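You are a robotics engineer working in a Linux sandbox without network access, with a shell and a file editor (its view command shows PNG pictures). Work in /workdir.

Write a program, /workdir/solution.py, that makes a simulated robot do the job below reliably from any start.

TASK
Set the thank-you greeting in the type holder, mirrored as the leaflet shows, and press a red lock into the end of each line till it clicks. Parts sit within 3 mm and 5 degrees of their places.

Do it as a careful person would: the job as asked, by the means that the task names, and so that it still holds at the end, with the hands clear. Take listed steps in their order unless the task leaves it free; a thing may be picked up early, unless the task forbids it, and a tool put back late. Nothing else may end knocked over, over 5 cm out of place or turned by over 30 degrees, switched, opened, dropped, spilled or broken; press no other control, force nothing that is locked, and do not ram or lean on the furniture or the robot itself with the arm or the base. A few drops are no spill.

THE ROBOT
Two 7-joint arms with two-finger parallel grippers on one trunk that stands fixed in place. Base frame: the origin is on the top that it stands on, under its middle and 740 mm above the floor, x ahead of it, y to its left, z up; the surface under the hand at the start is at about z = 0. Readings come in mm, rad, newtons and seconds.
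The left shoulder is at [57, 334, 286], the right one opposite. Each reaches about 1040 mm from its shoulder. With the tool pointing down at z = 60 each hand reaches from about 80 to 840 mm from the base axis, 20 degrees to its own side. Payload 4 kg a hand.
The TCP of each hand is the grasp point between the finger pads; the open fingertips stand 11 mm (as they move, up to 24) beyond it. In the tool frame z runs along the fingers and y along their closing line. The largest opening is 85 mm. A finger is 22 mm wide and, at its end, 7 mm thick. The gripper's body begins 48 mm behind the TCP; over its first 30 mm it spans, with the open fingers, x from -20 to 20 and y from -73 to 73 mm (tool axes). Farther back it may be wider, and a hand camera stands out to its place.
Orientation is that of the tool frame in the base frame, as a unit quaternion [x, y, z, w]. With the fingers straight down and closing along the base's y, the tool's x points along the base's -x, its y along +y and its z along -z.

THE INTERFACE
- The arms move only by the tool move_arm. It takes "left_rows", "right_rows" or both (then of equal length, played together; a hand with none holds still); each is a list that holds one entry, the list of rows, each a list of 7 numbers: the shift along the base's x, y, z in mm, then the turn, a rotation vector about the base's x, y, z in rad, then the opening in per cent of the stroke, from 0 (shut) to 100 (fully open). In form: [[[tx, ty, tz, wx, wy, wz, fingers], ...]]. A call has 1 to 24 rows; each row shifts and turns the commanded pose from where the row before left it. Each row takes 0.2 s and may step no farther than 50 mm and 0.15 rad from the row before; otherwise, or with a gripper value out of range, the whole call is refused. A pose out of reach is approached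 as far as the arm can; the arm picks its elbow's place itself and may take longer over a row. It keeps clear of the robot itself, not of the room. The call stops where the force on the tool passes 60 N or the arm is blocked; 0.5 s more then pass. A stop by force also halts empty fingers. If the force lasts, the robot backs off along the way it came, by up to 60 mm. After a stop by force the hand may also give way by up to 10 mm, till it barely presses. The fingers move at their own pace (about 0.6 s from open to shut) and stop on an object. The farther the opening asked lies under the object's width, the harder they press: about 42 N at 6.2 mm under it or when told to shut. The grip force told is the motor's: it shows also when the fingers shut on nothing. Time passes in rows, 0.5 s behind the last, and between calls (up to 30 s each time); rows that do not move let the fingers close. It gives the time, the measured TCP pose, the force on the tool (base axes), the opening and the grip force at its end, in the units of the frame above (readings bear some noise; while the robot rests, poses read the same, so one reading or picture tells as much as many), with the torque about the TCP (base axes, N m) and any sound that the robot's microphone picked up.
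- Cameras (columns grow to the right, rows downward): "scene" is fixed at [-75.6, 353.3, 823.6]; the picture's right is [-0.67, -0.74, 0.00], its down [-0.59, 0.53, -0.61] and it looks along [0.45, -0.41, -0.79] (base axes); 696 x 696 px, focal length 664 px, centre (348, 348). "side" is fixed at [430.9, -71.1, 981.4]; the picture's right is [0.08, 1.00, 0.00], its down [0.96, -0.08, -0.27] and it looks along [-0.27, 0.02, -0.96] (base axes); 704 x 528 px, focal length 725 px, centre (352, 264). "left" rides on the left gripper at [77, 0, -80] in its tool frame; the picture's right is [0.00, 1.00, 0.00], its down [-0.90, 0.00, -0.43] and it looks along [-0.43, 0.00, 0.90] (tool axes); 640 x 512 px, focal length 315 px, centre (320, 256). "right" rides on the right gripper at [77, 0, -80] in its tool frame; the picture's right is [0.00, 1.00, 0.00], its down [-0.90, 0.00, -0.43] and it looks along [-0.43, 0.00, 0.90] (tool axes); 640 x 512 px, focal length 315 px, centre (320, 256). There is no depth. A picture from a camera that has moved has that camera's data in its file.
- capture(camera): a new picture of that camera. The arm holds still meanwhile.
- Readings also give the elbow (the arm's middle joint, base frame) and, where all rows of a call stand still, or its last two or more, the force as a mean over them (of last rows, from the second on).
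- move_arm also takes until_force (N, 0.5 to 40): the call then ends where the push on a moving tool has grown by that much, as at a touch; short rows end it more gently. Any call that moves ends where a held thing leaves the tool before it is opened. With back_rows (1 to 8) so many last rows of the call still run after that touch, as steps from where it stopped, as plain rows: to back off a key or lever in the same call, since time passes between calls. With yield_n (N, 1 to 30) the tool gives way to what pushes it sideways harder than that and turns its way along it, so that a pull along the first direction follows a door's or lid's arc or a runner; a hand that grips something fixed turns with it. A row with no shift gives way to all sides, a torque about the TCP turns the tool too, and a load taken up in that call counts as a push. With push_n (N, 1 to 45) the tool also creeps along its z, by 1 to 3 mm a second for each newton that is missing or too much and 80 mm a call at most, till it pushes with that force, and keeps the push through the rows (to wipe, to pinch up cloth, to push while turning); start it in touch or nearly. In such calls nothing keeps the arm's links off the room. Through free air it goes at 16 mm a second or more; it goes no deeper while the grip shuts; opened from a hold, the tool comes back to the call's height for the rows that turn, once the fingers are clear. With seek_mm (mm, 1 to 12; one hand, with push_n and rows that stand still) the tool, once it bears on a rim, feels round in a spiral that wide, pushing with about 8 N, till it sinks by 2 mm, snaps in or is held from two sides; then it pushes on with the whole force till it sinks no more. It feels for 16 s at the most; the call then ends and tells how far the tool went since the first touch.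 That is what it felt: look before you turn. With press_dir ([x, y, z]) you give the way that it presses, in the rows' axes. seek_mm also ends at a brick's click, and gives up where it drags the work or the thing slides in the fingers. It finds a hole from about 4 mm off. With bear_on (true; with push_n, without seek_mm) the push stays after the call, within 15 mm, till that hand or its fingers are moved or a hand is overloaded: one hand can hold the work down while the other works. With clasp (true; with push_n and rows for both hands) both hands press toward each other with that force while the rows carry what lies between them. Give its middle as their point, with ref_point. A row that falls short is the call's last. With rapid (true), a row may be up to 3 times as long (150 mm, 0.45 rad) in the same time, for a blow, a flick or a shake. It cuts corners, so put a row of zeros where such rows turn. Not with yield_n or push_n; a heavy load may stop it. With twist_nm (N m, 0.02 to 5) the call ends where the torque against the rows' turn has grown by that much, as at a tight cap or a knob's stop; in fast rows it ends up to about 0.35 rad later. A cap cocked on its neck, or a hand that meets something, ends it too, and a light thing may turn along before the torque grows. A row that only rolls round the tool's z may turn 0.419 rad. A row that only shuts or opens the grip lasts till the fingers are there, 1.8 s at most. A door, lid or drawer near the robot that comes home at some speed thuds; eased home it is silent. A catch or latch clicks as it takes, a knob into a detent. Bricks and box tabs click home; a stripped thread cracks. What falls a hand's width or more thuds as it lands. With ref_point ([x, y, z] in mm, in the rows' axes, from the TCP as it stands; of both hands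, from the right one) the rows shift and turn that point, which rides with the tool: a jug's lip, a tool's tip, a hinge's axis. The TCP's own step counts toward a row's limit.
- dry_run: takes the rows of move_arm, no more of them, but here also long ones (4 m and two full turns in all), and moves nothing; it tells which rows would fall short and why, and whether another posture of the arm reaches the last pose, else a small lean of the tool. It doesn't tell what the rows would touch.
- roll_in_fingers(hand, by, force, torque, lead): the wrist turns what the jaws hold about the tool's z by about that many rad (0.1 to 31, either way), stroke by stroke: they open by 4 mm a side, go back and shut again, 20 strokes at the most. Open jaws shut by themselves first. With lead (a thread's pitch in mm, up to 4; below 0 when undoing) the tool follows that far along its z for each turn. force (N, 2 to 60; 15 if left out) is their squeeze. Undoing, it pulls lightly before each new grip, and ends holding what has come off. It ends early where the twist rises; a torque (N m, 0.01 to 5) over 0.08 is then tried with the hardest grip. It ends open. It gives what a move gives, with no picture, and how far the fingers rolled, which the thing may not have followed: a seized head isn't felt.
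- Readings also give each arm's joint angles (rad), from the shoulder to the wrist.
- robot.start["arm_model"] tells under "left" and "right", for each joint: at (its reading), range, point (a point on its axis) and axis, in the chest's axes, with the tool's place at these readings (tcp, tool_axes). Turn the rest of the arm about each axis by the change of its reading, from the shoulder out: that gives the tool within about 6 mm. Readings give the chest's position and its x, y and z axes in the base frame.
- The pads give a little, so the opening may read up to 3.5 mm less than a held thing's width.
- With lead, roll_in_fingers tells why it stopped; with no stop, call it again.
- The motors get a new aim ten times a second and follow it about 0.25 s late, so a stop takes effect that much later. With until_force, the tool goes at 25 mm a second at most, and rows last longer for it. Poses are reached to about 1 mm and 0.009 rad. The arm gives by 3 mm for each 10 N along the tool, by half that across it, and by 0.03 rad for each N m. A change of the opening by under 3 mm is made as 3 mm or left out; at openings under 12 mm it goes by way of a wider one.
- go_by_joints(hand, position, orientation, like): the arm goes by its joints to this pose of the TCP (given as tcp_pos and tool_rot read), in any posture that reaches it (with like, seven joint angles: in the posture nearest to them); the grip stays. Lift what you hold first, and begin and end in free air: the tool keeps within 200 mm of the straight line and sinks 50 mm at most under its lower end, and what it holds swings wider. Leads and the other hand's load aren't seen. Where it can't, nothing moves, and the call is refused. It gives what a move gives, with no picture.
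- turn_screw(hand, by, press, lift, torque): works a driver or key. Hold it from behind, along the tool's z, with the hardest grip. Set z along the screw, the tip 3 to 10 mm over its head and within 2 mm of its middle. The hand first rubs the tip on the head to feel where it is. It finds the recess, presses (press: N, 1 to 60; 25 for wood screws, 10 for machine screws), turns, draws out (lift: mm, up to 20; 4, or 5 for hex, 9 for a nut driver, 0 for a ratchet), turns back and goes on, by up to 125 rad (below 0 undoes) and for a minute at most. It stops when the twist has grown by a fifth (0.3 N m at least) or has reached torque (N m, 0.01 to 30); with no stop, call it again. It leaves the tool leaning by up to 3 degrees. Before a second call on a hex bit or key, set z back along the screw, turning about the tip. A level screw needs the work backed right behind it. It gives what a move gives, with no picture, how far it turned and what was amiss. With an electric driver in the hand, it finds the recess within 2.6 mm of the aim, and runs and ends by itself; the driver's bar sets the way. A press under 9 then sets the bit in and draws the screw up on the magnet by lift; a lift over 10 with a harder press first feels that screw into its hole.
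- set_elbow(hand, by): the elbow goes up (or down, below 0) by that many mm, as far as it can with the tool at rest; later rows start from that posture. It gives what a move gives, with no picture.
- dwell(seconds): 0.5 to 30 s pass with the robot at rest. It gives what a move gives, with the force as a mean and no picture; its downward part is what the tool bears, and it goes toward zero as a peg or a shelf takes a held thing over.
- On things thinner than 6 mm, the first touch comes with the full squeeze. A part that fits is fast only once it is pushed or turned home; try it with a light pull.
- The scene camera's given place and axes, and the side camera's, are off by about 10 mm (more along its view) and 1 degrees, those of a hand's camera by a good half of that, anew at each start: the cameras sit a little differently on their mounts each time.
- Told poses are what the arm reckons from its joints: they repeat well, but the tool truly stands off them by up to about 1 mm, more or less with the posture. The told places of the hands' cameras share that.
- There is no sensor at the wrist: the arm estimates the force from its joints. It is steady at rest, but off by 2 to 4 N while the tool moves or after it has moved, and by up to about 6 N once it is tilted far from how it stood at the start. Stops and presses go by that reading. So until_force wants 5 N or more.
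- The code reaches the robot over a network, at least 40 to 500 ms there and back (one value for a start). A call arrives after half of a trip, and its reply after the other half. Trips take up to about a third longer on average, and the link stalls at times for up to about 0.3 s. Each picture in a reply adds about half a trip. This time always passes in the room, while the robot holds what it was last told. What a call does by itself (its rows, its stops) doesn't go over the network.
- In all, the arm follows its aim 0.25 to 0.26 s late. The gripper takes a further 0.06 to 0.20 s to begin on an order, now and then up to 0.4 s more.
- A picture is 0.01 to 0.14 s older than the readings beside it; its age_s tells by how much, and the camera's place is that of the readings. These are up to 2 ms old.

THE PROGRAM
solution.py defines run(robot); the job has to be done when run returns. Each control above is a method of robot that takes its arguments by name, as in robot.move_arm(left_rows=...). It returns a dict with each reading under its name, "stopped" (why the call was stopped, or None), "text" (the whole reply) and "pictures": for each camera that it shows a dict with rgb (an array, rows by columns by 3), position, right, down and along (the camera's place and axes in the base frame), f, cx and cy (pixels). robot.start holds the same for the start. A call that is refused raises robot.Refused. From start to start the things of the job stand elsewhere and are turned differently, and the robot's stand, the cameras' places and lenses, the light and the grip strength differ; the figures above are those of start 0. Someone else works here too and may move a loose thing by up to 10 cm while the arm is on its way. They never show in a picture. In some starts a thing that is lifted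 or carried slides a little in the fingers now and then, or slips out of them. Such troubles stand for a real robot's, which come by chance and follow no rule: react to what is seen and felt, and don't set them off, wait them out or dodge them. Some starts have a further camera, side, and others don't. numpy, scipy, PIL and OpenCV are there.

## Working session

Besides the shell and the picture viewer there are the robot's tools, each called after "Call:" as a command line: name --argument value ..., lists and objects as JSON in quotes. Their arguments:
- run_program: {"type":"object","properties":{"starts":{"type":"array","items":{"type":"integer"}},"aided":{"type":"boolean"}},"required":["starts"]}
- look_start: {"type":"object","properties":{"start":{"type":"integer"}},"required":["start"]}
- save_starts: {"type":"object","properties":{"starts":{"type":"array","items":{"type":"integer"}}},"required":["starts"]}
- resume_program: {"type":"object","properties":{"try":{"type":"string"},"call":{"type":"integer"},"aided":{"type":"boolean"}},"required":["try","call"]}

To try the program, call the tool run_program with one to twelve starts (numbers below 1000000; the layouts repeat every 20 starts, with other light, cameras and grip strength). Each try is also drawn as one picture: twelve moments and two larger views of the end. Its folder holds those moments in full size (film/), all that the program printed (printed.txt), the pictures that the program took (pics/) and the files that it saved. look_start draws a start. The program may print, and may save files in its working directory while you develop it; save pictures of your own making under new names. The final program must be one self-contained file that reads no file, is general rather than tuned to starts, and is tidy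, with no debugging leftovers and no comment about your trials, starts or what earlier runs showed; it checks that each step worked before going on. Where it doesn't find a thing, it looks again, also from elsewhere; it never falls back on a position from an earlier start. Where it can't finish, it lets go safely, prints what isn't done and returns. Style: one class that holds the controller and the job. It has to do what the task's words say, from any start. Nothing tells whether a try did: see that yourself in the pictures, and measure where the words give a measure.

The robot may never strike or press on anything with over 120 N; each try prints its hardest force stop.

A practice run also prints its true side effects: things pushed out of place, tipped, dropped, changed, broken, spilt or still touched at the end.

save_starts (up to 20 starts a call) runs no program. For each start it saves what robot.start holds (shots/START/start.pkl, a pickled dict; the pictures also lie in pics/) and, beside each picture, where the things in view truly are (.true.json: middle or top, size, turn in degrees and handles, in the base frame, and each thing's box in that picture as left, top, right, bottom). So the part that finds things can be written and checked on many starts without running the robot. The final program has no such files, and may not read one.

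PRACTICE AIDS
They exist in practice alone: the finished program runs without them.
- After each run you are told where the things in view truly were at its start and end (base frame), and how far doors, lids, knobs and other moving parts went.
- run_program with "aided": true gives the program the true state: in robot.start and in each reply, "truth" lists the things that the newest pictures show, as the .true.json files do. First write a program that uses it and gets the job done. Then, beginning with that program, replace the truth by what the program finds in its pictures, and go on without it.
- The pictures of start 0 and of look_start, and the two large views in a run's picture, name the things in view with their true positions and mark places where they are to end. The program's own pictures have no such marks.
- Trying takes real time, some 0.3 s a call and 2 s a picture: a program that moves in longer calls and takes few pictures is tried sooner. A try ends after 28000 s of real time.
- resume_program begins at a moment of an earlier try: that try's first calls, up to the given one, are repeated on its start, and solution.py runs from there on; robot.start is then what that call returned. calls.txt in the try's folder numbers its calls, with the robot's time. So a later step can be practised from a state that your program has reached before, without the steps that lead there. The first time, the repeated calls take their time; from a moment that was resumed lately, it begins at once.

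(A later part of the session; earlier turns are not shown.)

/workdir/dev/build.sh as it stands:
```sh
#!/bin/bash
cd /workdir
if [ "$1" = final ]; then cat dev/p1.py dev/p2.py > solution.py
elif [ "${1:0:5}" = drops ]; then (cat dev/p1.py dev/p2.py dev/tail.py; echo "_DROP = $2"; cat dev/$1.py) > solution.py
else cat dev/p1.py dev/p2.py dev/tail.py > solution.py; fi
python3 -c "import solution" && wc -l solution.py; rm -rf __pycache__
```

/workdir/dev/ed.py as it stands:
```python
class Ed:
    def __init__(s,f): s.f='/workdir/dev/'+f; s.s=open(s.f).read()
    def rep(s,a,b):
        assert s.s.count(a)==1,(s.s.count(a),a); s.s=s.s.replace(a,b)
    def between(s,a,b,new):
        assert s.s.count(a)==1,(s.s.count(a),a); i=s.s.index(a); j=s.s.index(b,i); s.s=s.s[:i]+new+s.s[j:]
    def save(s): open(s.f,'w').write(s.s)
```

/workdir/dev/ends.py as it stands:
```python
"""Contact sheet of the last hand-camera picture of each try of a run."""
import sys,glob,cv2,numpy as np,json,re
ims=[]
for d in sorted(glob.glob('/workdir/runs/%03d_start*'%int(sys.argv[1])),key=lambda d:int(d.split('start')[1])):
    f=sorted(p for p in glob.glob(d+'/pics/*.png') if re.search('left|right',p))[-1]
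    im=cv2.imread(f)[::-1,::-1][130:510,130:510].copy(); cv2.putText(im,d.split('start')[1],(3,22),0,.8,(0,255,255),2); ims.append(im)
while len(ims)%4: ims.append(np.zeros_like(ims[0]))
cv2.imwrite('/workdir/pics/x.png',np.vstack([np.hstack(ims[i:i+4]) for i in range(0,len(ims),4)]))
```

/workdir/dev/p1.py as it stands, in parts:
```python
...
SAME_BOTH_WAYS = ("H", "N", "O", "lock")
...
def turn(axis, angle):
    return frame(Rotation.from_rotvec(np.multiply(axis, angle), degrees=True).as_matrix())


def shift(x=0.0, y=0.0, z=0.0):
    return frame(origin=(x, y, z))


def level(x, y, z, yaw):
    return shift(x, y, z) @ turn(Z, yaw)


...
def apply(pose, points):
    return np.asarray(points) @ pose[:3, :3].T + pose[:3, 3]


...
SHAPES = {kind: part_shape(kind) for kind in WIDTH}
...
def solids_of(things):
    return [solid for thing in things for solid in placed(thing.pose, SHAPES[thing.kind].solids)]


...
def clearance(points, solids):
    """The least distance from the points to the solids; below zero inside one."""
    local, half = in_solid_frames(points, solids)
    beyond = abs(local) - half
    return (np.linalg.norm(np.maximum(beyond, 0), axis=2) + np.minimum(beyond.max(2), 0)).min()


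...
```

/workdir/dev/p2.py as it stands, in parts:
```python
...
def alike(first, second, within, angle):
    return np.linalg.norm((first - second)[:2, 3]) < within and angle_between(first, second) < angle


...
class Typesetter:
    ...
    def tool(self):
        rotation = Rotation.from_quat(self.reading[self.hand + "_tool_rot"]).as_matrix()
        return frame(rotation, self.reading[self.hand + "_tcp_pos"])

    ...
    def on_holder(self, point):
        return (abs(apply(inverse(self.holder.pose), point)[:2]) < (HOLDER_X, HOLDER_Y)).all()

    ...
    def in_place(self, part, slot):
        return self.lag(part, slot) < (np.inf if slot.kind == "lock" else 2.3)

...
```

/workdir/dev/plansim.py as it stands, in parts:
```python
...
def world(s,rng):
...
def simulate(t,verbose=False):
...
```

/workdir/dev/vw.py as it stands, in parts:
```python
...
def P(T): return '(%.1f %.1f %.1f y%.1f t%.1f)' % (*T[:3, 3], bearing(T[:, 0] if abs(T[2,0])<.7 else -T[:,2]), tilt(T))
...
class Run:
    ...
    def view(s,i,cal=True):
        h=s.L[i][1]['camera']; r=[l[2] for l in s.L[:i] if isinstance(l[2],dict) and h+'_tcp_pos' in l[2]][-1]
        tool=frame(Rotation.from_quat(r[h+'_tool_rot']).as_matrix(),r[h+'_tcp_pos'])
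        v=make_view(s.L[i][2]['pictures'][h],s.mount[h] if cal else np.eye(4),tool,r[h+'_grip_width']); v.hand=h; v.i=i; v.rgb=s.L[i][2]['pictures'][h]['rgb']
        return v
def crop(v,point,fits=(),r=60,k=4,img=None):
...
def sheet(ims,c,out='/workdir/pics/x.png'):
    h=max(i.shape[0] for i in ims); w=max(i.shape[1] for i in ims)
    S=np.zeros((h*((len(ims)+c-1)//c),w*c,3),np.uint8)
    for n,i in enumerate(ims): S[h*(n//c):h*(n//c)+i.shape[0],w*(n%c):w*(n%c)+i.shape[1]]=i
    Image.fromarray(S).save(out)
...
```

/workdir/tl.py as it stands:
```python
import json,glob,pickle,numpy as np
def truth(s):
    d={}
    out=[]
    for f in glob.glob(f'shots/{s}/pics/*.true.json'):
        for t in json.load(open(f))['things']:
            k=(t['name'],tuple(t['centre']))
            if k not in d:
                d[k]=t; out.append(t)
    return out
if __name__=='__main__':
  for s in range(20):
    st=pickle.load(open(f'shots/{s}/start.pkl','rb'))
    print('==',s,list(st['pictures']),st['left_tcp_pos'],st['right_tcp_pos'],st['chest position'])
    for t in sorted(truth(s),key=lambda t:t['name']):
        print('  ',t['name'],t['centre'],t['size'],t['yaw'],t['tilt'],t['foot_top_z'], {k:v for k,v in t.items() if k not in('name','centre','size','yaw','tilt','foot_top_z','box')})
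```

View /workdir/pics/x.png

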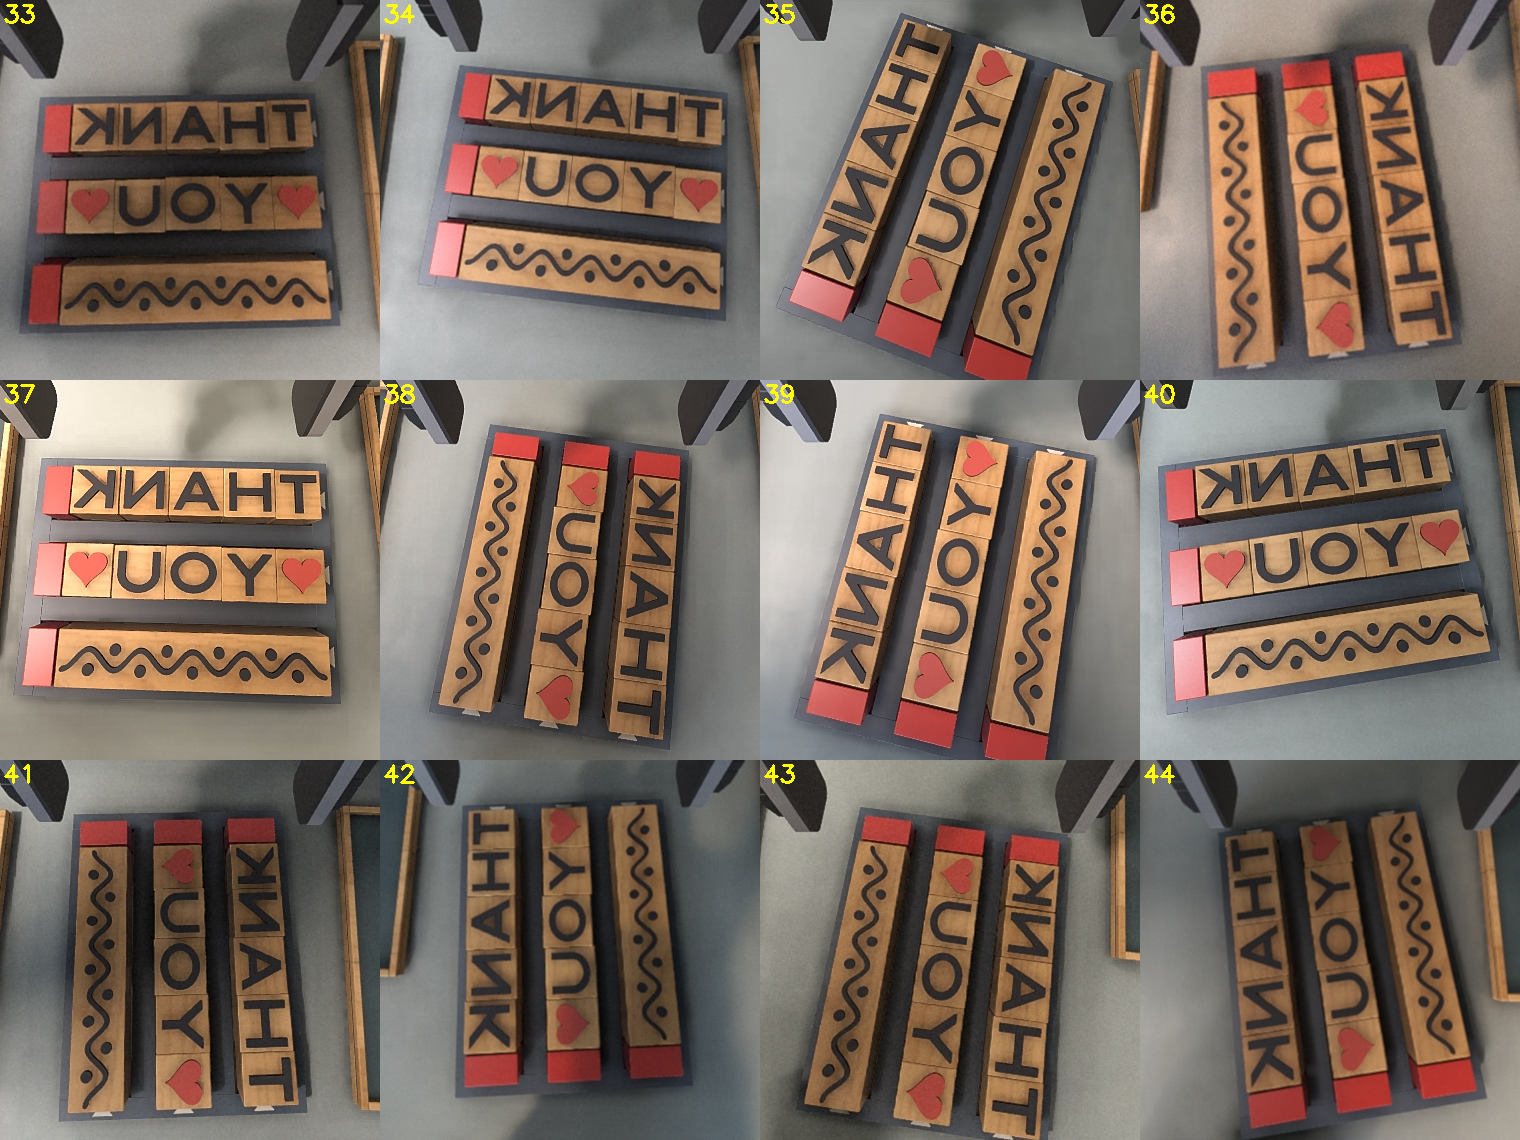

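```bash
cd /workdir/dev; python3 - <<'E'
from vw import *
R=Run('25.42'); ims=[]
for i in (429,534,601,604,664):
    i=min(R.caps,key=lambda c:abs(c-i)); v=R.view(i); p=v.tool[:3,3].copy(); p[2]=20
    ims.append(crop(v,p,(),70,3))
sheet(ims,5)
E
grep -h -A1 "confirm lock.*1[5-9]\.[0-9] y" ../runs/0{19,20,25}_*/notes.txt | grep -oE "H \[-6[0-9].*" | tr -d 'H[],' | python3 -c "
import sys,numpy as np
from scipy.spatial.transform import Rotation as R
a=np.array([[float(x) for x in l.split()] for l in sys.stdin]); t=np.degrees(np.arccos(R.from_rotvec(a[:,3:],degrees=True).as_matrix()[:,2,2].clip(-1,1)))
print(len(a),np.sort(t.round(1))[-12:],np.percentile(a[:,0],[0,5,50,95,100]),np.percentile(a[:,2],[0,5,50,95,100]))"
```

```text
79 [ 0.2  0.2  0.2  0.3  1.   1.1  4.5  5.5  6.   7.6  9.  17.7] [-67.53  -66.004 -65.2   -64.253 -63.81 ] [14.89 15.69 16.64 18.15 23.1 ]
```

View /workdir/pics/x.png

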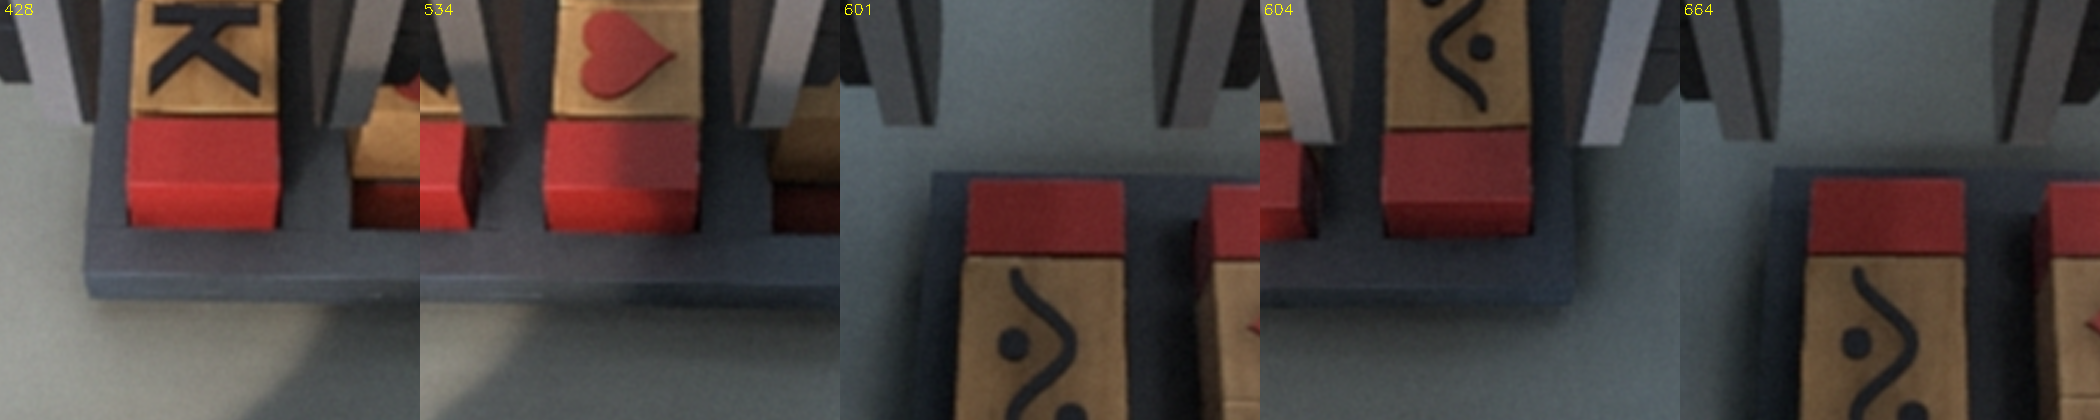

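```bash
cd /workdir/dev; for d in ../runs/0{19,20,25}_*; do grep -A3 "confirm lock.*1[5-9]\.[0-9] y" $d/notes.txt | grep -E "^\[[0-9]+ [0-9]+s\] +-> lock\([^)]* t([4-9]|[1-3][0-9])\.[0-9]\).*H \[-6" -A2 | sed "s|^|$(basename $d) |" | cut -c1-230; done
```

```text
019_start22 [395 802s]       -> lock(157.4 -4.2 19.0 y2.4 t17.6) s0.63 o0.72 l0.90 lock(155.2 -3.9 15.6 y-6.6 t2.2) s0.33 o0.61 l0.90 H [-63.93, 40.18, 19.01, -17.5, -2.85, -0.03]
019_start22 [397 806s]   lower 0.6 xy [-0.  1.] 
019_start22 [398 807s]   fingers 0 26.0 [-2.2, 1.4, 0.4]
019_start22 --
019_start22 [472 915s]       -> lock(160.5 -44.0 20.2 y1.0 t4.3) s0.91 o0.90 l0.93 lock(157.8 -44.3 16.0 y2.2 t1.2) s0.53 o0.72 l0.92 H [-65.55, -0.04, 16.11, -0.06, 0.06, -0.14]
019_start22 [473 916s]   fingers 0 0.0 [-0.1, -0.1, -0.8]
019_start22 [475 920s]   lower 1.4 xy [0.4 0.9] touch
019_start23 [455 725s]       -> lock(221.2 -81.9 20.1 y172.1 t4.0) s0.92 o0.90 l0.94 lock(223.4 -82.0 16.7 y172.9 t1.8) s0.61 o0.76 l0.93 H [-65.43, -40.9, 15.88, 0.17, -0.04, 0.01]
019_start23 [456 726s]   fingers 0 0.0 [-0.9, -0.3, -0.7]
019_start23 [458 729s]   lower 1.8 xy [0.1 0.5] touch
020_start32 [378 631s]       -> lock(151.1 -42.0 15.6 y-0.8 t7.6) s0.91 o0.88 l0.80 lock(149.9 -42.1 15.7 y0.5 t12.7) s0.55 o0.75 l0.80 H [-66.22, 0.69, 15.59, 3.62, 6.66, -1.48]
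020_start32 [378 631s] PLAN lock right lock (151.1 -42.0 15.6 y-0.8 t7.6) -> (200.0 123.8 16.0 y30.0 t0.0) gripcost 60 cost 75 [26, 18, -139] [0, 38, -137]
020_start32 [379 632s]   fingers 29.0 29.7 [0.3, -1.0, 0.0]
025_start42 [601 1198s]       -> lock(159.0 -85.2 16.6 y2.2 t6.0) s0.92 o0.89 l0.81 lock(158.1 -85.5 16.7 y3.2 t10.3) s0.59 o0.73 l0.80 H [-66.39, -40.47, 15.69, 2.0, 5.67, -1.14]
025_start42 [601 1198s] PLAN lock right lock (159.0 -85.2 16.6 y2.2 t6.0) -> (260.0 104.0 16.0 y30.0 t0.0) gripcost 60 cost 82 [22, 16, -142] [0, 38, -144]
025_start42 [602 1200s]   fingers 29.0 30.0 [0.8, -1.5, -0.5]
025_start44 [310 600s]       -> lock(105.4 -55.2 20.2 y10.0 t4.9) s0.89 o0.88 l0.84 lock(102.5 -55.3 16.2 y9.3 t8.9) s0.59 o0.74 l0.88 H [-66.27, 41.33, 16.46, 0.18, 9.04, 0.27]
025_start44 [310 600s] PLAN lock right lock (102.5 -55.3 16.2 y9.3 t8.9) -> slot gripcost 0 cost 3 [23, 21, 41] [0, 14, 74]
025_start44 [311 602s]   fingers 32.0 32.8 [-0.4, -1.2, -0.6]
025_start44 --
025_start44 [313 604s]       -> lock(103.4 -55.1 16.2 y9.5 t5.3) s0.89 o0.87 l0.83 lock(102.9 -55.1 16.3 y9.9 t8.1) s0.64 o0.77 l0.83 H [-65.29, 41.41, 16.46, -0.13, 5.45, 0.53]
025_start44 [315 607s]   lower -0.1 xy [ 0.  -0.2] 
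025_start44 [316 609s]   fingers 0 26.0 [0.2, -2.0, -0.3]
025_start44 --
025_start44 [436 798s]       -> lock(117.4 -136.8 17.2 y8.0 t4.6) s0.88 o0.86 l0.86 lock(119.3 -137.1 20.1 y10.0 t3.1) s0.89 o0.88 l0.63 H [-63.81, -40.89, 17.85, 0.79, -4.43, -1.12]
025_start44 [437 800s]   fingers 0 0.0 [0.5, 1.8, 1.0]
025_start44 [439 804s]   lower 2.3 xy [-0.5 -0.6] touch
```

```bash
cd /workdir/dev; python3 - <<'E'
from ed import Ed
e=Ed('p2.py')
e.between('''        angles = (0, 180) if slot.kind in SAME_BOTH_WAYS else (0,)
        lined_up''','''    def in_place(''','''        proud, askew = (5, 12) if slot.kind == "lock" else (3, 6)
        angles = (0, 180) if slot.kind in SAME_BOTH_WAYS else (0,)
        lined_up = any(alike(part.pose @ turn(Z, angle), target @ shift(x), 3, askew)
                       for angle in angles)
        inside = self.on_holder(part.pose[:3, 3]) and x < 4 and abs(z) < proud
        return -x if lined_up and inside else np.inf

''')
e.save()
E
cat > rl.py <<'E'
"""Offline: the planner on the known boards with the holder anywhere between them, at any yaw."""
from plansim import *
def case(n):
    rng=np.random.default_rng(n); t,_=world(n%20,rng)
    dx=rng.uniform(-10,30); dy=rng.uniform(-30,30)
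    for p in t.loose+t.boards+[t.holder]: p.pose=shift(dx,dy)@p.pose
    others=solids_of(t.loose+t.boards); x0,y0=t.holder.pose[:2,3]
    for _ in range(300):
        pose=level(rng.uniform(150,290),y0+rng.normal(0,15),0,rng.uniform(-180,180))
        pts=apply(pose,SHAPES['holder'].points); pts[:,2]=5
        if clearance(pts,others)>8: t.holder.pose=pose; break
    return t
bad=[]; cases=eval(sys.argv[1])
for n in cases:
    t=case(n); h=P(t.holder.pose); out=simulate(t)
    odd=[o for o in out if o.startswith(('HOPE','LOOP','PRESS')) or (' ' in o and int(o.split()[1].split('/')[0])>200)]
    if odd: print(n,h,odd,flush=True); bad.append(n)
print(len(bad),'of',len(cases))
E
(timeout 570 python3 rl.py "range(0,80)" > /tmp/r1.txt 2>&1 &) ; timeout 570 python3 rl.py "range(100,180)" > /tmp/r2.txt 2>&1; sleep 5; cat /tmp/r1.txt /tmp/r2.txt | cut -c1-250
```

```text
68 (168.2 5.3 0.0 y40.4 t0.0) ['PRESS 257']
1 of 80
0 of 80
```

```bash
cd /workdir; awk 'length>100' dev/p1.py dev/p2.py; cp dev/p1.py dev/p1_026.bak; cp dev/p2.py dev/p2_026.bak; dev/build.sh final; grep -nE "open\(|pickle|truth|_note|import " solution.py; python3 - <<'E'
import ast,re
src=open('/workdir/solution.py').read(); tree=ast.parse(src)
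names=set()
for n in ast.walk(tree):
    if isinstance(n,(ast.FunctionDef,ast.ClassDef)): names.add(n.name)
for n in tree.body:
    if isinstance(n,ast.Assign):
        for t in n.targets:
            names|={x.id for x in ast.walk(t) if isinstance(x,ast.Name)}
print('unused:',[n for n in names if len(re.findall(r'\b%s\b'%n,src))<2])
E
md5sum solution.py
```

```text
1812 solution.py
7:import functools
8:import itertools
9:from types import SimpleNamespace as Record
11:import cv2
12:import numpy as np
13:from scipy.optimize import least_squares
14:from scipy.spatial.transform import Rotation
unused: ['__init__']
1c04914c2eae58ae05ca00a999ec7687  solution.py
```

Call:
run_program --starts '[45,46,47,48,49,50,51,52,53,54]'

```text
start 45: the program ran to its end; ended at 1058 s after 584 calls; force stops 0; side effects: none; picture: runs/026_start45/film.png
truly, at the start (base frame, mm): type holder middle [261.0, -73.0, 7.0], turned 168.0 degrees; letter t block middle [280.0, 209.0, 18.0], turned -160.0 degrees; letter h block middle [335.0, -260.0, 18.0], turned 97.0 degrees; letter a block middle [337.0, -342.0, 18.0], turned -90.0 degrees; letter n block middle [285.0, 98.0, 18.0], turned -90.0 degrees; letter k block middle [345.0, 245.0, 18.0], turned 13.0 degrees; heart type block middle [236.0, 221.0, 18.0], turned 160.0 degrees; letter y block middle [317.0, -212.0, 18.0], turned 24.0 degrees; letter o block middle [337.0, 76.0, 18.0], turned -76.0 degrees; letter u block middle [334.0, 135.0, 18.0], turned -109.0 degrees; heart type block middle [278.0, -321.0, 18.0], turned 70.0 degrees; wavy border stamp middle [233.0, -280.0, 18.0], turned -90.0 degrees; line lock middle [195.0, 322.0, 7.0], turned 104.0 degrees; line lock middle [324.0,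 198.0, 13.0], turned -62.0 degrees; line lock middle [222.0, 117.0, 13.0], turned -46.0 degrees; type holder leaflet middle [518.0, -91.0, 133.0], turned -98.0 degrees
truly, at the end (base frame, mm): type holder middle [261.0, -73.0, 7.0], turned 168.0 degrees; letter t block middle [193.0, -101.0, 18.0], turned 168.0 degrees; letter h block middle [217.0, -106.0, 18.0], turned 168.0 degrees; letter a block middle [244.0, -111.0, 18.0], turned 168.0 degrees; letter n block middle [271.0, -118.0, 18.0], turned 168.0 degrees; letter k block middle [296.0, -123.0, 18.0], turned 168.0 degrees; heart type block middle [202.0, -61.0, 18.0], turned 168.0 degrees; letter y block middle [227.0, -66.0, 18.0], turned 168.0 degrees; letter o block middle [254.0, -72.0, 18.0], turned -12.0 degrees; letter u block middle [280.0, -78.0, 18.0], turned 168.0 degrees; heart type block middle [304.0, -83.0, 18.0], turned 168.0 degrees; wavy border stamp middle [262.0, -31.0, 18.0], turned 168.0 degrees; line lock middle [316.0, -127.0, 16.0], turned 168.0 degrees; line lock middle [324.0, -87.0, 16.0], turned 168.0 degrees; line lock middle [333.0, -47.0, 16.0], turned -12.0 degrees
Trying again: the lock slipped out of the fingers.
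The greeting is set and locked.

start 46: the program ran to its end; ended at 715 s after 421 calls; force stops 0; side effects: none; picture: runs/026_start46/film.png
truly, at the start (base frame, mm): type holder middle [250.0, -65.0, 7.0], turned -10.0 degrees; letter t block middle [235.0, 222.0, 18.0], turned -90.0 degrees; letter h block middle [239.0, -308.0, 18.0], turned -53.0 degrees; letter a block middle [294.0, -275.0, 18.0], turned 133.0 degrees; letter n block middle [240.0, 110.0, 18.0], turned 178.0 degrees; letter k block middle [287.0, 222.0, 18.0], turned -90.0 degrees; heart type block middle [287.0, 98.0, 18.0], turned -90.0 degrees; letter y block middle [255.0, -357.0, 18.0], turned 6.0 degrees; letter o block middle [287.0, 160.0, 18.0], turned -90.0 degrees; letter u block middle [235.0, 160.0, 18.0], turned -90.0 degrees; heart type block middle [241.0, -212.0, 18.0], turned 59.0 degrees; wavy border stamp middle [189.0, -278.0, 18.0], turned -84.0 degrees; line lock middle [188.0, 206.0, 13.0], turned -103.0 degrees; line lock middle [183.0, 160.0, 16.0], turned -90.0 degrees; line lock middle [183.0, 98.0, 16.0], turned -90.0 degrees; type holder leaflet middle [506.0, -188.0, 133.0], turned -92.0 degrees
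truly, at the end (base frame, mm): type holder middle [250.0, -65.0, 7.0], turned -10.0 degrees; letter t block middle [317.0, -36.0, 18.0], turned -10.0 degrees; letter h block middle [292.0, -31.0, 18.0], turned -10.0 degrees; letter a block middle [265.0, -26.0, 18.0], turned -10.0 degrees; letter n block middle [239.0, -21.0, 18.0], turned 170.0 degrees; letter k block middle [213.0, -16.0, 18.0], turned -10.0 degrees; heart type block middle [206.0, -57.0, 18.0], turned -10.0 degrees; letter y block middle [284.0, -71.0, 18.0], turned -10.0 degrees; letter o block middle [257.0, -67.0, 18.0], turned 170.0 degrees; letter u block middle [231.0, -62.0, 18.0], turned -10.0 degrees; heart type block middle [309.0, -76.0, 18.0], turned -10.0 degrees; wavy border stamp middle [250.0, -107.0, 18.0], turned -10.0 degrees; line lock middle [179.0, -94.0, 16.0], turned -10.0 degrees; line lock middle [186.0, -53.0, 16.0], turned 170.0 degrees; line lock middle [193.0, -13.0, 16.0], turned -10.0 degrees
The greeting is set and locked.

start 47: the program ran to its end; ended at 931 s after 520 calls; force stops 0; side effects: none; picture: runs/026_start47/film.png
truly, at the start (base frame, mm): type holder middle [228.0, -93.0, 7.0], turned 173.0 degrees; letter t block middle [254.0, 199.0, 18.0], turned -156.0 degrees; letter h block middle [234.0, -349.0, 18.0], turned 65.0 degrees; letter a block middle [278.0, -390.0, 18.0], turned -96.0 degrees; letter n block middle [243.0, 55.0, 18.0], turned -92.0 degrees; letter k block middle [300.0, 177.0, 18.0], turned -92.0 degrees; heart type block middle [303.0, 72.0, 18.0], turned 2.0 degrees; letter y block middle [301.0, -279.0, 18.0], turned -2.0 degrees; letter o block middle [297.0, 115.0, 18.0], turned -92.0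 degrees; letter u block middle [245.0, 117.0, 18.0], turned -92.0 degrees; heart type block middle [284.0, -328.0, 18.0], turned -96.0 degrees; wavy border stamp middle [181.0, -317.0, 18.0], turned -96.0 degrees; line lock middle [194.0, 203.0, 13.0], turned -138.0 degrees; line lock middle [193.0, 119.0, 16.0], turned -92.0 degrees; line lock middle [191.0, 57.0, 16.0], turned -92.0 degrees; type holder leaflet middle [499.0, -195.0, 133.0], turned -90.0 degrees
truly, at the end (base frame, mm): type holder middle [229.0, -93.0, 7.0], turned 173.0 degrees; letter t block middle [163.0, -127.0, 18.0], turned 173.0 degrees; letter h block middle [188.0, -130.0, 18.0], turned -7.0 degrees; letter a block middle [215.0, -133.0, 18.0], turned 173.0 degrees; letter n block middle [242.0, -137.0, 18.0], turned 173.0 degrees; letter k block middle [268.0, -140.0, 18.0], turned 173.0 degrees; heart type block middle [273.0, -99.0, 18.0], turned 173.0 degrees; letter y block middle [194.0, -89.0, 18.0], turned 173.0 degrees; letter o block middle [221.0, -92.0, 18.0], turned 173.0 degrees; letter u block middle [248.0, -96.0, 18.0], turned 173.0 degrees; heart type block middle [169.0, -86.0, 18.0], turned 173.0 degrees; wavy border stamp middle [226.0, -51.0, 18.0], turned 173.0 degrees; line lock middle [298.0, -61.0, 16.0], turned -7.0 degrees; line lock middle [293.0, -101.0, 16.0], turned 173.0 degrees; line lock middle [288.0, -142.0, 16.0], turned 173.0 degrees
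Trying again: the H is not where it was seen.
Trying again: the lock slipped out of the fingers.
The greeting is set and locked.

start 48: the program ran to its end; ended at 786 s after 420 calls; force stops 0; side effects: none; picture: runs/026_start48/film.png
truly, at the start (base frame, mm): type holder middle [313.0, -10.0, 7.0], turned 177.0 degrees; letter t block middle [285.0, 272.0, 18.0], turned -90.0 degrees; letter h block middle [283.0, -269.0, 18.0], turned 94.0 degrees; letter a block middle [329.0, -295.0, 18.0], turned -96.0 degrees; letter n block middle [390.0, 95.0, 12.0], turned -36.0 degrees; letter k block middle [346.0, 281.0, 18.0], turned -52.0 degrees; heart type block middle [337.0, 148.0, 18.0], turned -90.0 degrees; letter y block middle [332.0, -151.0, 18.0], turned 154.0 degrees; letter o block middle [337.0, 210.0, 18.0], turned -90.0 degrees; letter u block middle [285.0, 210.0, 18.0], turned -90.0 degrees; heart type block middle [337.0, -213.0, 18.0], turned 160.0 degrees; wavy border stamp middle [231.0, -223.0, 18.0], turned -96.0 degrees; line lock middle [233.0, 272.0, 16.0], turned -90.0 degrees; line lock middle [233.0, 210.0, 16.0], turned -90.0 degrees; line lock middle [233.0, 130.0, 13.0], turned -19.0 degrees; type holder leaflet middle [543.0, -46.0, 133.0], turned -93.0 degrees
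truly, at the end (base frame, mm): type holder middle [312.0, -10.0, 7.0], turned 177.0 degrees; letter t block middle [250.0, -47.0, 18.0], turned 177.0 degrees; letter h block middle [274.0, -49.0, 18.0], turned 177.0 degrees; letter a block middle [302.0, -50.0, 18.0], turned 177.0 degrees; letter n block middle [329.0, -52.0, 18.0], turned -3.0 degrees; letter k block middle [354.0, -53.0, 18.0], turned 177.0 degrees; heart type block middle [357.0, -13.0, 18.0], turned 177.0 degrees; letter y block middle [278.0, -8.0, 18.0], turned 177.0 degrees; letter o block middle [305.0, -10.0, 18.0], turned 177.0 degrees; letter u block middle [332.0, -11.0, 18.0], turned 177.0 degrees; heart type block middle [252.0, -7.0, 18.0], turned 177.0 degrees; wavy border stamp middle [307.0, 32.0, 18.0], turned 177.0 degrees; line lock middle [377.0, -14.0, 16.0], turned -3.0 degrees; line lock middle [375.0, -55.0, 16.0], turned -3.0 degrees; line lock middle [380.0, 27.0, 16.0], turned -3.0 degrees
The greeting is set and locked.

start 49: the program ran to its end; ended at 798 s after 467 calls; force stops 0; side effects: none; picture: runs/026_start49/film.png
truly, at the start (base frame, mm): type holder middle [182.0, -61.0, 7.0], turned -65.0 degrees; letter t block middle [235.0, 222.0, 18.0], turned -90.0 degrees; letter h block middle [247.0, -204.0, 18.0], turned 93.0 degrees; letter a block middle [298.0, -219.0, 18.0], turned 89.0 degrees; letter n block middle [235.0, 98.0, 18.0], turned -90.0 degrees; letter k block middle [287.0, 222.0, 18.0], turned -90.0 degrees; heart type block middle [299.0, 95.0, 18.0], turned 120.0 degrees; letter y block middle [257.0, -277.0, 18.0], turned 61.0 degrees; letter o block middle [291.0, 147.0, 18.0], turned 54.0 degrees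; letter u block middle [235.0, 160.0, 18.0], turned -90.0 degrees; heart type block middle [231.0, -349.0, 18.0], turned 52.0 degrees; wavy border stamp middle [183.0, -280.0, 18.0], turned -90.0 degrees; line lock middle [191.0, 241.0, 13.0], turned 127.0 degrees; line lock middle [190.0, 185.0, 13.0], turned -179.0 degrees; line lock middle [173.0, 102.0, 13.0], turned 180.0 degrees; type holder leaflet middle [509.0, -157.0, 133.0], turned -89.0 degrees
truly, at the end (base frame, mm): type holder middle [182.0, -61.0, 7.0], turned -65.0 degrees; letter t block middle [245.0, -98.0, 18.0], turned -65.0 degrees; letter h block middle [234.0, -75.0, 18.0], turned 115.0 degrees; letter a block middle [223.0, -51.0, 18.0], turned -65.0 degrees; letter n block middle [211.0, -26.0, 18.0], turned -65.0 degrees; letter k block middle [201.0, -3.0, 18.0], turned -65.0 degrees; heart type block middle [162.0, -20.0, 18.0], turned -65.0 degrees; letter y block middle [196.0, -93.0, 18.0], turned -65.0 degrees; letter o block middle [185.0, -67.0, 18.0], turned -65.0 degrees; letter u block middle [173.0, -43.0, 18.0], turned -65.0 degrees; heart type block middle [207.0, -115.0, 18.0], turned -65.0 degrees; wavy border stamp middle [148.0, -85.0, 18.0], turned -65.0 degrees; line lock middle [191.0, 16.0, 16.0], turned -65.0 degrees; line lock middle [117.0, -19.0, 16.0], turned -65.0 degrees; line lock middle [154.0, -2.0, 16.0], turned -65.0 degrees
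Trying again: the N is not where it was seen.
The greeting is set and locked.

start 50: the program ran to its end; ended at 1308 s after 654 calls; force stops 0; side effects: none; picture: runs/026_start50/film.png
truly, at the start (base frame, mm): type holder middle [271.0, -50.0, 7.0], turned -94.0 degrees; letter t block middle [287.0, 238.0, 18.0], turned -11.0 degrees; letter h block middle [287.0, -265.0, 18.0], turned -92.0 degrees; letter a block middle [337.0, -329.0, 18.0], turned -92.0 degrees; letter n block middle [230.0, 108.0, 18.0], turned 89.0 degrees; letter k block middle [337.0, 222.0, 18.0], turned -90.0 degrees; heart type block middle [279.0, 109.0, 18.0], turned 129.0 degrees; letter y block middle [291.0, -190.0, 18.0], turned 55.0 degrees; letter o block middle [232.0, 162.0, 18.0], turned 24.0 degrees; letter u block middle [349.0, 103.0, 18.0], turned 114.0 degrees; heart type block middle [337.0, -240.0, 18.0], turned 37.0 degrees; wavy border stamp middle [235.0, -263.0, 18.0], turned -92.0 degrees; line lock middle [218.0, 208.0, 13.0], turned -4.0 degrees; line lock middle [136.0, 89.0, 7.0], turned 174.0 degrees; line lock middle [315.0, 74.0, 13.0], turned -108.0 degrees; type holder leaflet middle [562.0, -99.0, 133.0], turned -95.0 degrees
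truly, at the end (base frame, mm): type holder middle [271.0, -49.0, 7.0], turned -94.0 degrees; letter t block middle [308.0, -112.0, 18.0], turned -94.0 degrees; letter h block middle [310.0, -87.0, 18.0], turned -94.0 degrees; letter a block middle [312.0, -60.0, 18.0], turned -94.0 degrees; letter n block middle [314.0, -33.0, 18.0], turned 86.0 degrees; letter k block middle [315.0, -8.0, 18.0], turned -94.0 degrees; heart type block middle [274.0, -5.0, 18.0], turned -94.0 degrees; letter y block middle [269.0, -84.0, 18.0], turned -94.0 degrees; letter o block middle [271.0, -57.0, 18.0], turned 86.0 degrees; letter u block middle [272.0, -30.0, 18.0], turned -94.0 degrees; heart type block middle [268.0, -109.0, 18.0], turned -94.0 degrees; wavy border stamp middle [229.0, -54.0, 18.0], turned -94.0 degrees; line lock middle [234.0, 18.0, 16.0], turned -94.0 degrees; line lock middle [275.0, 16.0, 16.0], turned -94.0 degrees; line lock middle [316.0, 13.0, 16.0], turned -94.0 degrees
Trying again: the T slipped out of the fingers.
Trying again: the A slipped out of the fingers.
Trying again: the lock slipped out of the fingers.
Trying again: the lock slipped out of the fingers.
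The greeting is set and locked.

start 51: the program ran to its end; ended at 1000 s after 485 calls; force stops 0; side effects: none; picture: runs/026_start51/film.png
truly, at the start (base frame, mm): type holder middle [248.0, 1.0, 7.0], turned -159.0 degrees; letter t block middle [235.0, 272.0, 18.0], turned -90.0 degrees; letter h block middle [234.0, -158.0, 18.0], turned 146.0 degrees; letter a block middle [278.0, -287.0, 18.0], turned -93.0 degrees; letter n block middle [235.0, 148.0, 18.0], turned -90.0 degrees; letter k block middle [287.0, 272.0, 18.0], turned -90.0 degrees; heart type block middle [287.0, 148.0, 18.0], turned -90.0 degrees; letter y block middle [233.0, -245.0, 18.0], turned -113.0 degrees; letter o block middle [287.0, 210.0, 18.0], turned -90.0 degrees; letter u block middle [214.0, 226.0, 18.0], turned 54.0 degrees; heart type block middle [281.0, -225.0, 18.0], turned -93.0 degrees; wavy border stamp middle [177.0, -220.0, 18.0], turned -93.0 degrees; line lock middle [183.0, 272.0, 16.0], turned -90.0 degrees; line lock middle [171.0, 182.0, 13.0], turned 4.0 degrees; line lock middle [191.0, 130.0, 13.0], turned 140.0 degrees; type holder leaflet middle [499.0, -95.0, 133.0], turned -100.0 degrees
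truly, at the end (base frame, mm): type holder middle [249.0, 1.0, 7.0], turned -159.0 degrees; letter t block middle [207.0, -59.0, 18.0], turned -159.0 degrees; letter h block middle [230.0, -50.0, 18.0], turned -159.0 degrees; letter a block middle [256.0, -41.0, 18.0], turned -159.0 degrees; letter n block middle [281.0, -31.0, 18.0], turned -159.0 degrees; letter k block middle [305.0, -22.0, 18.0], turned -159.0 degrees; heart type block middle [192.0, -21.0, 18.0], turned -159.0 degrees; letter y block middle [216.0, -11.0, 18.0], turned -159.0 degrees; letter o block middle [242.0, -2.0, 18.0], turned -159.0 degrees; letter u block middle [267.0, 8.0, 18.0], turned -159.0 degrees; heart type block middle [291.0, 17.0, 18.0], turned -159.0 degrees; wavy border stamp middle [227.0, 36.0, 18.0], turned -159.0 degrees; line lock middle [324.0, -14.0, 16.0], turned 21.0 degrees; line lock middle [309.0, 24.0, 16.0], turned -159.0 degrees; line lock middle [295.0, 63.0, 16.0], turned -159.0 degrees
The greeting is set and locked.

start 52: the program ran to its end; ended at 925 s after 428 calls; force stops 0; side effects: none; picture: runs/026_start52/film.png
truly, at the start (base frame, mm): type holder middle [217.0, -42.0, 7.0], turned 1.0 degrees; letter t block middle [247.0, 238.0, 18.0], turned -95.0 degrees; letter h block middle [259.0, -273.0, 18.0], turned 4.0 degrees; letter a block middle [285.0, -328.0, 18.0], turned -83.0 degrees; letter n block middle [237.0, 115.0, 18.0], turned -95.0 degrees; letter k block middle [299.0, 234.0, 18.0], turned -95.0 degrees; heart type block middle [297.0, 96.0, 18.0], turned -48.0 degrees; letter y block middle [271.0, -204.0, 18.0], turned -83.0 degrees; letter o block middle [300.0, 180.0, 18.0], turned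 -8.0 degrees; letter u block middle [237.0, 195.0, 18.0], turned -7.0 degrees; heart type block middle [221.0, -356.0, 18.0], turned 7.0 degrees; wavy border stamp middle [175.0, -278.0, 18.0], turned -83.0 degrees; line lock middle [182.0, 224.0, 13.0], turned 0.0 degrees; line lock middle [190.0, 181.0, 16.0], turned -95.0 degrees; line lock middle [185.0, 119.0, 16.0], turned -95.0 degrees; type holder leaflet middle [494.0, -92.0, 133.0], turned -99.0 degrees
truly, at the end (base frame, mm): type holder middle [218.0, -42.0, 7.0], turned 1.0 degrees; letter t block middle [277.0, 0.0, 18.0], turned 1.0 degrees; letter h block middle [252.0, -1.0, 18.0], turned 1.0 degrees; letter a block middle [225.0, -1.0, 18.0], turned 1.0 degrees; letter n block middle [198.0, -1.0, 18.0], turned -179.0 degrees; letter k block middle [173.0, -1.0, 18.0], turned 1.0 degrees; heart type block middle [278.0, -41.0, 18.0], turned 1.0 degrees; letter y block middle [252.0, -42.0, 18.0], turned 1.0 degrees; letter o block middle [225.0, -42.0, 18.0], turned 1.0 degrees; letter u block middle [198.0, -43.0, 18.0], turned 1.0 degrees; heart type block middle [173.0, -43.0, 18.0], turned 1.0 degrees; wavy border stamp middle [226.0, -83.0, 18.0], turned 1.0 degrees; line lock middle [153.0, -84.0, 16.0], turned 1.0 degrees; line lock middle [152.0, -43.0, 16.0], turned -179.0 degrees; line lock middle [152.0, -2.0, 16.0], turned -179.0 degrees
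The greeting is set and locked.

start 53: the program ran to its end; ended at 955 s after 497 calls; force stops 0; side effects: none; picture: runs/026_start53/film.png
truly, at the start (base frame, mm): type holder middle [268.0, -14.0, 7.0], turned -88.0 degrees; letter t block middle [285.0, 272.0, 18.0], turned -90.0 degrees; letter h block middle [279.0, -282.0, 18.0], turned -7.0 degrees; letter a block middle [337.0, -292.0, 18.0], turned -90.0 degrees; letter n block middle [285.0, 148.0, 18.0], turned -90.0 degrees; letter k block middle [326.0, 279.0, 18.0], turned -75.0 degrees; heart type block middle [342.0, 140.0, 18.0], turned 44.0 degrees; letter y block middle [289.0, -152.0, 18.0], turned 147.0 degrees; letter o block middle [348.0, 207.0, 18.0], turned -159.0 degrees; letter u block middle [285.0, 210.0, 18.0], turned -90.0 degrees; heart type block middle [337.0, -230.0, 18.0], turned -90.0 degrees; wavy border stamp middle [233.0, -230.0, 18.0], turned -90.0 degrees; line lock middle [223.0, 360.0, 7.0], turned -108.0 degrees; line lock middle [220.0, 266.0, 13.0], turned 91.0 degrees; line lock middle [233.0, 148.0, 16.0], turned -90.0 degrees; yellow t-shirt middle [389.0, 443.0, 22.0], its own corners (two of the hem, then the upper outer ends) [[362.0, 396.0, 2.0], [331.0, 456.0, 2.0], [360.0, 491.0, 1.0], [457.0, 365.0, 1.0]], the middle of its top edge [382.0, 472.0, 30.0], 29% lying open
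truly, at the end (base frame, mm): type holder middle [268.0, -14.0, 7.0], turned -88.0 degrees; letter t block middle [311.0, -74.0, 18.0], turned -88.0 degrees; letter h block middle [311.0, -49.0, 18.0], turned 92.0 degrees; letter a block middle [310.0, -21.0, 18.0], turned -88.0 degrees; letter n block middle [309.0, 6.0, 18.0], turned -88.0 degrees; letter k block middle [309.0, 31.0, 18.0], turned -88.0 degrees; heart type block middle [267.0, 30.0, 18.0], turned -88.0 degrees; letter y block middle [270.0, -49.0, 18.0], turned -88.0 degrees; letter o block middle [269.0, -22.0, 18.0], turned -88.0 degrees; letter u block middle [268.0, 5.0, 18.0], turned -88.0 degrees; heart type block middle [270.0, -75.0, 18.0], turned -88.0 degrees; wavy border stamp middle [228.0, -23.0, 18.0], turned -88.0 degrees; line lock middle [226.0, 49.0, 16.0], turned 92.0 degrees; line lock middle [267.0, 51.0, 16.0], turned -88.0 degrees; line lock middle [308.0, 52.0, 16.0], turned -88.0 degrees
Trying again: the N is not where it was seen.
The greeting is set and locked.

start 54: the program ran to its end; ended at 752 s after 453 calls; force stops 0; side effects: none; picture: runs/026_start54/film.png
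truly, at the start (base frame, mm): type holder middle [277.0, -65.0, 7.0], turned -96.0 degrees; letter t block middle [287.0, 225.0, 18.0], turned -91.0 degrees; letter h block middle [288.0, -277.0, 18.0], turned -89.0 degrees; letter a block middle [310.0, -340.0, 18.0], turned 164.0 degrees; letter n block middle [235.0, 189.0, 18.0], turned -43.0 degrees; letter k block middle [339.0, 224.0, 18.0], turned -91.0 degrees; heart type block middle [289.0, 110.0, 18.0], turned -80.0 degrees; letter y block middle [339.0, -214.0, 18.0], turned -89.0 degrees; letter o block middle [351.0, 179.0, 18.0], turned 102.0 degrees; letter u block middle [287.0, 163.0, 18.0], turned -91.0 degrees; heart type block middle [351.0, -289.0, 18.0], turned -42.0 degrees; wavy border stamp middle [236.0, -277.0, 18.0], turned -89.0 degrees; line lock middle [246.0, 236.0, 13.0], turned 32.0 degrees; line lock middle [244.0, 135.0, 13.0], turned -121.0 degrees; line lock middle [234.0, 101.0, 16.0], turned -91.0 degrees; type holder leaflet middle [559.0, -114.0, 133.0], turned -91.0 degrees
truly, at the end (base frame, mm): type holder middle [278.0, -65.0, 7.0], turned -96.0 degrees; letter t block middle [313.0, -130.0, 18.0], turned -96.0 degrees; letter h block middle [315.0, -105.0, 18.0], turned -96.0 degrees; letter a block middle [318.0, -77.0, 18.0], turned -96.0 degrees; letter n block middle [321.0, -50.0, 18.0], turned -96.0 degrees; letter k block middle [323.0, -25.0, 18.0], turned -96.0 degrees; heart type block middle [272.0, -125.0, 18.0], turned -96.0 degrees; letter y block middle [274.0, -100.0, 18.0], turned -96.0 degrees; letter o block middle [277.0, -73.0, 18.0], turned 84.0 degrees; letter u block middle [279.0, -46.0, 18.0], turned -96.0 degrees; heart type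 block middle [282.0, -21.0, 18.0], turned -96.0 degrees; wavy border stamp middle [236.0, -69.0, 18.0], turned -95.0 degrees; line lock middle [284.0, 0.0, 16.0], turned -96.0 degrees; line lock middle [243.0, 4.0, 16.0], turned -96.0 degrees; line lock middle [325.0, -5.0, 16.0], turned -96.0 degrees
Trying again: the T is not where it was seen.
The greeting is set and locked.
```

```bash
cd /workdir/dev; cat > measure.py <<'E'
"""Rows: start; holder x y yaw; T H A N K heart Y O U heart border lock lock lock (x y yaw each), as reported."""
import sys,numpy as np
K='T H A N K heart Y O U heart border lock lock lock'.split()
SL={'T':[(60.4,41)],'H':[(35.4,41)],'A':[(8.4,41)],'N':[(-18.6,41)],'K':[(-44.1,41)],'heart':[(60.4,0),(-44.6,0)],'Y':[(34.9,0)],'O':[(7.4,0)],'U':[(-19.6,0)],'border':[(7.9,-41)],'lock':[(-64.7,y) for y in(41,0,-41)]}
for line in sys.stdin:
    v=np.array(line.replace(',',' ').split(),float); s,h,P=v[0],v[1:4],v[4:].reshape(14,3)
    a=np.radians(h[2]); R=np.array([[np.cos(a),np.sin(a)],[-np.sin(a),np.cos(a)]]); d=[];t=[];used=set()
    for k,p in zip(K,P):
        q=R@(p[:2]-h[:2]); e=[np.linalg.norm(q-x) for x in SL[k]]; used.add((k,int(np.argmin(e)))); d.append(min(e))
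        m=180 if k in('H','N','O','lock') else 360; t.append(abs((p[2]-h[2]+m/2)%m-m/2))
    print(int(s),'slots',len(used),'worst %.1f mm %.0f deg'%(max(d),max(t)))
E
python3 measure.py <<'E'
45, 261 -73 168, 193 -101 168, 217 -106 168, 244 -111 168, 271 -118 168, 296 -123 168, 202 -61 168, 227 -66 168, 254 -72 -12, 280 -78 168, 304 -83 168, 262 -31 168, 316 -127 168, 324 -87 168, 333 -47 -12
46, 250 -65 -10, 317 -36 -10, 292 -31 -10, 265 -26 -10, 239 -21 170, 213 -16 -10, 206 -57 -10, 284 -71 -10, 257 -67 170, 231 -62 -10, 309 -76 -10, 250 -107 -10, 179 -94 -10, 186 -53 170, 193 -13 -10
47, 229 -93 173, 163 -127 173, 188 -130 -7, 215 -133 173, 242 -137 173, 268 -140 173, 273 -99 173, 194 -89 173, 221 -92 173, 248 -96 173, 169 -86 173, 226 -51 173, 298 -61 -7, 293 -101 173, 288 -142 173
48, 312 -10 177, 250 -47 177, 274 -49 177, 302 -50 177, 329 -52 -3, 354 -53 177, 357 -13 177, 278 -8 177, 305 -10 177, 332 -11 177, 252 -7 177, 307 32 177, 377 -14 -3, 375 -55 -3, 380 27 -3
49, 182 -61 -65, 245 -98 -65, 234 -75 115, 223 -51 -65, 211 -26 -65, 201 -3 -65, 162 -20 -65, 196 -93 -65, 185 -67 -65, 173 -43 -65, 207 -115 -65, 148 -85 -65, 191 16 -65, 117 -19 -65, 154 -2 -65
50, 271 -49 -94, 308 -112 -94, 310 -87 -94, 312 -60 -94, 314 -33 86, 315 -8 -94, 274 -5 -94, 269 -84 -94, 271 -57 86, 272 -30 -94, 268 -109 -94, 229 -54 -94, 234 18 -94, 275 16 -94, 316 13 -94
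51, 249 1 -159, 207 -59 -159, 230 -50 -159, 256 -41 -159, 281 -31 -159, 305 -22 -159, 192 -21 -159, 216 -11 -159, 242 -2 -159, 267 8 -159, 291 17 -159, 227 36 -159, 324 -14 21, 309 24 -159, 295 63 -159
52, 218 -42 1, 277 0 1, 252 -1 1, 225 -1 1, 198 -1 -179, 173 -1 1, 278 -41 1, 252 -42 1, 225 -42 1, 198 -43 1, 173 -43 1, 226 -83 1, 153 -84 1, 152 -43 -179, 152 -2 -179
53, 268 -14 -88, 311 -74 -88, 311 -49 92, 310 -21 -88, 309 6 -88, 309 31 -88, 267 30 -88, 270 -49 -88, 269 -22 -88, 268 5 -88, 270 -75 -88, 228 -23 -88, 226 49 92, 267 51 -88, 308 52 -88
54, 278 -65 -96, 313 -130 -96, 315 -105 -96, 318 -77 -96, 321 -50 -96, 323 -25 -96, 272 -125 -96, 274 -100 -96, 277 -73 84, 279 -46 -96, 282 -21 -96, 236 -69 -95, 284 0 -96, 243 4 -96, 325 -5 -96
E
python3 ends.py 26; cp ../pics/x.png ../pics/ends26.png; head -c 600 ../runs/026_start45/calls.txt; echo; for d in ../runs/026_*; do echo $(basename $d) $(grep -ciE "snap|click" $d/calls.txt); done; md5sum ../solution.py
```

```text
45 slots 14 worst 1.1 mm 0 deg
46 slots 14 worst 1.2 mm 0 deg
47 slots 14 worst 1.2 mm 0 deg
48 slots 14 worst 1.4 mm 0 deg
49 slots 14 worst 1.3 mm 0 deg
50 slots 14 worst 1.2 mm 0 deg
51 slots 14 worst 0.7 mm 0 deg
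52 slots 14 worst 1.3 mm 0 deg
53 slots 14 worst 1.6 mm 0 deg
54 slots 14 worst 1.2 mm 1 deg
1 1.6 s move_arm
2 3.3 s move_arm
3 7.7 s go_by_joints
4 12.1 s go_by_joints
5 14.0 s go_by_joints
6 16.1 s go_by_joints
7 16.3 s capture
8 18.5 s go_by_joints
9 20.4 s go_by_joints
10 20.5 s capture
11 22.2 s go_by_joints
12 23.9 s go_by_joints
13 26.3 s go_by_joints
14 26.4 s capture
15 34.6 s go_by_joints
16 34.7 s capture
17 38.6 s go_by_joints
18 42.4 s go_by_joints
19 42.5 s capture
20 52.4 s go_by_joints
21 61.2 s go_by_joints
22 61.4 s capture
23 68.1 s go_by_joints
24 72.8 s go_by_joints
25 77.3 s go_by_joints
26 79.7 s go_by_joints
27 82.1 s go_by_joints
28 82.2 s capture
29 84.6 s g
026_start45 0
026_start46 0
026_start47 0
026_start48 0
026_start49 0
026_start50 0
026_start51 0
026_start52 0
026_start53 0
026_start54 0
1c04914c2eae58ae05ca00a999ec7687  ../solution.py
```

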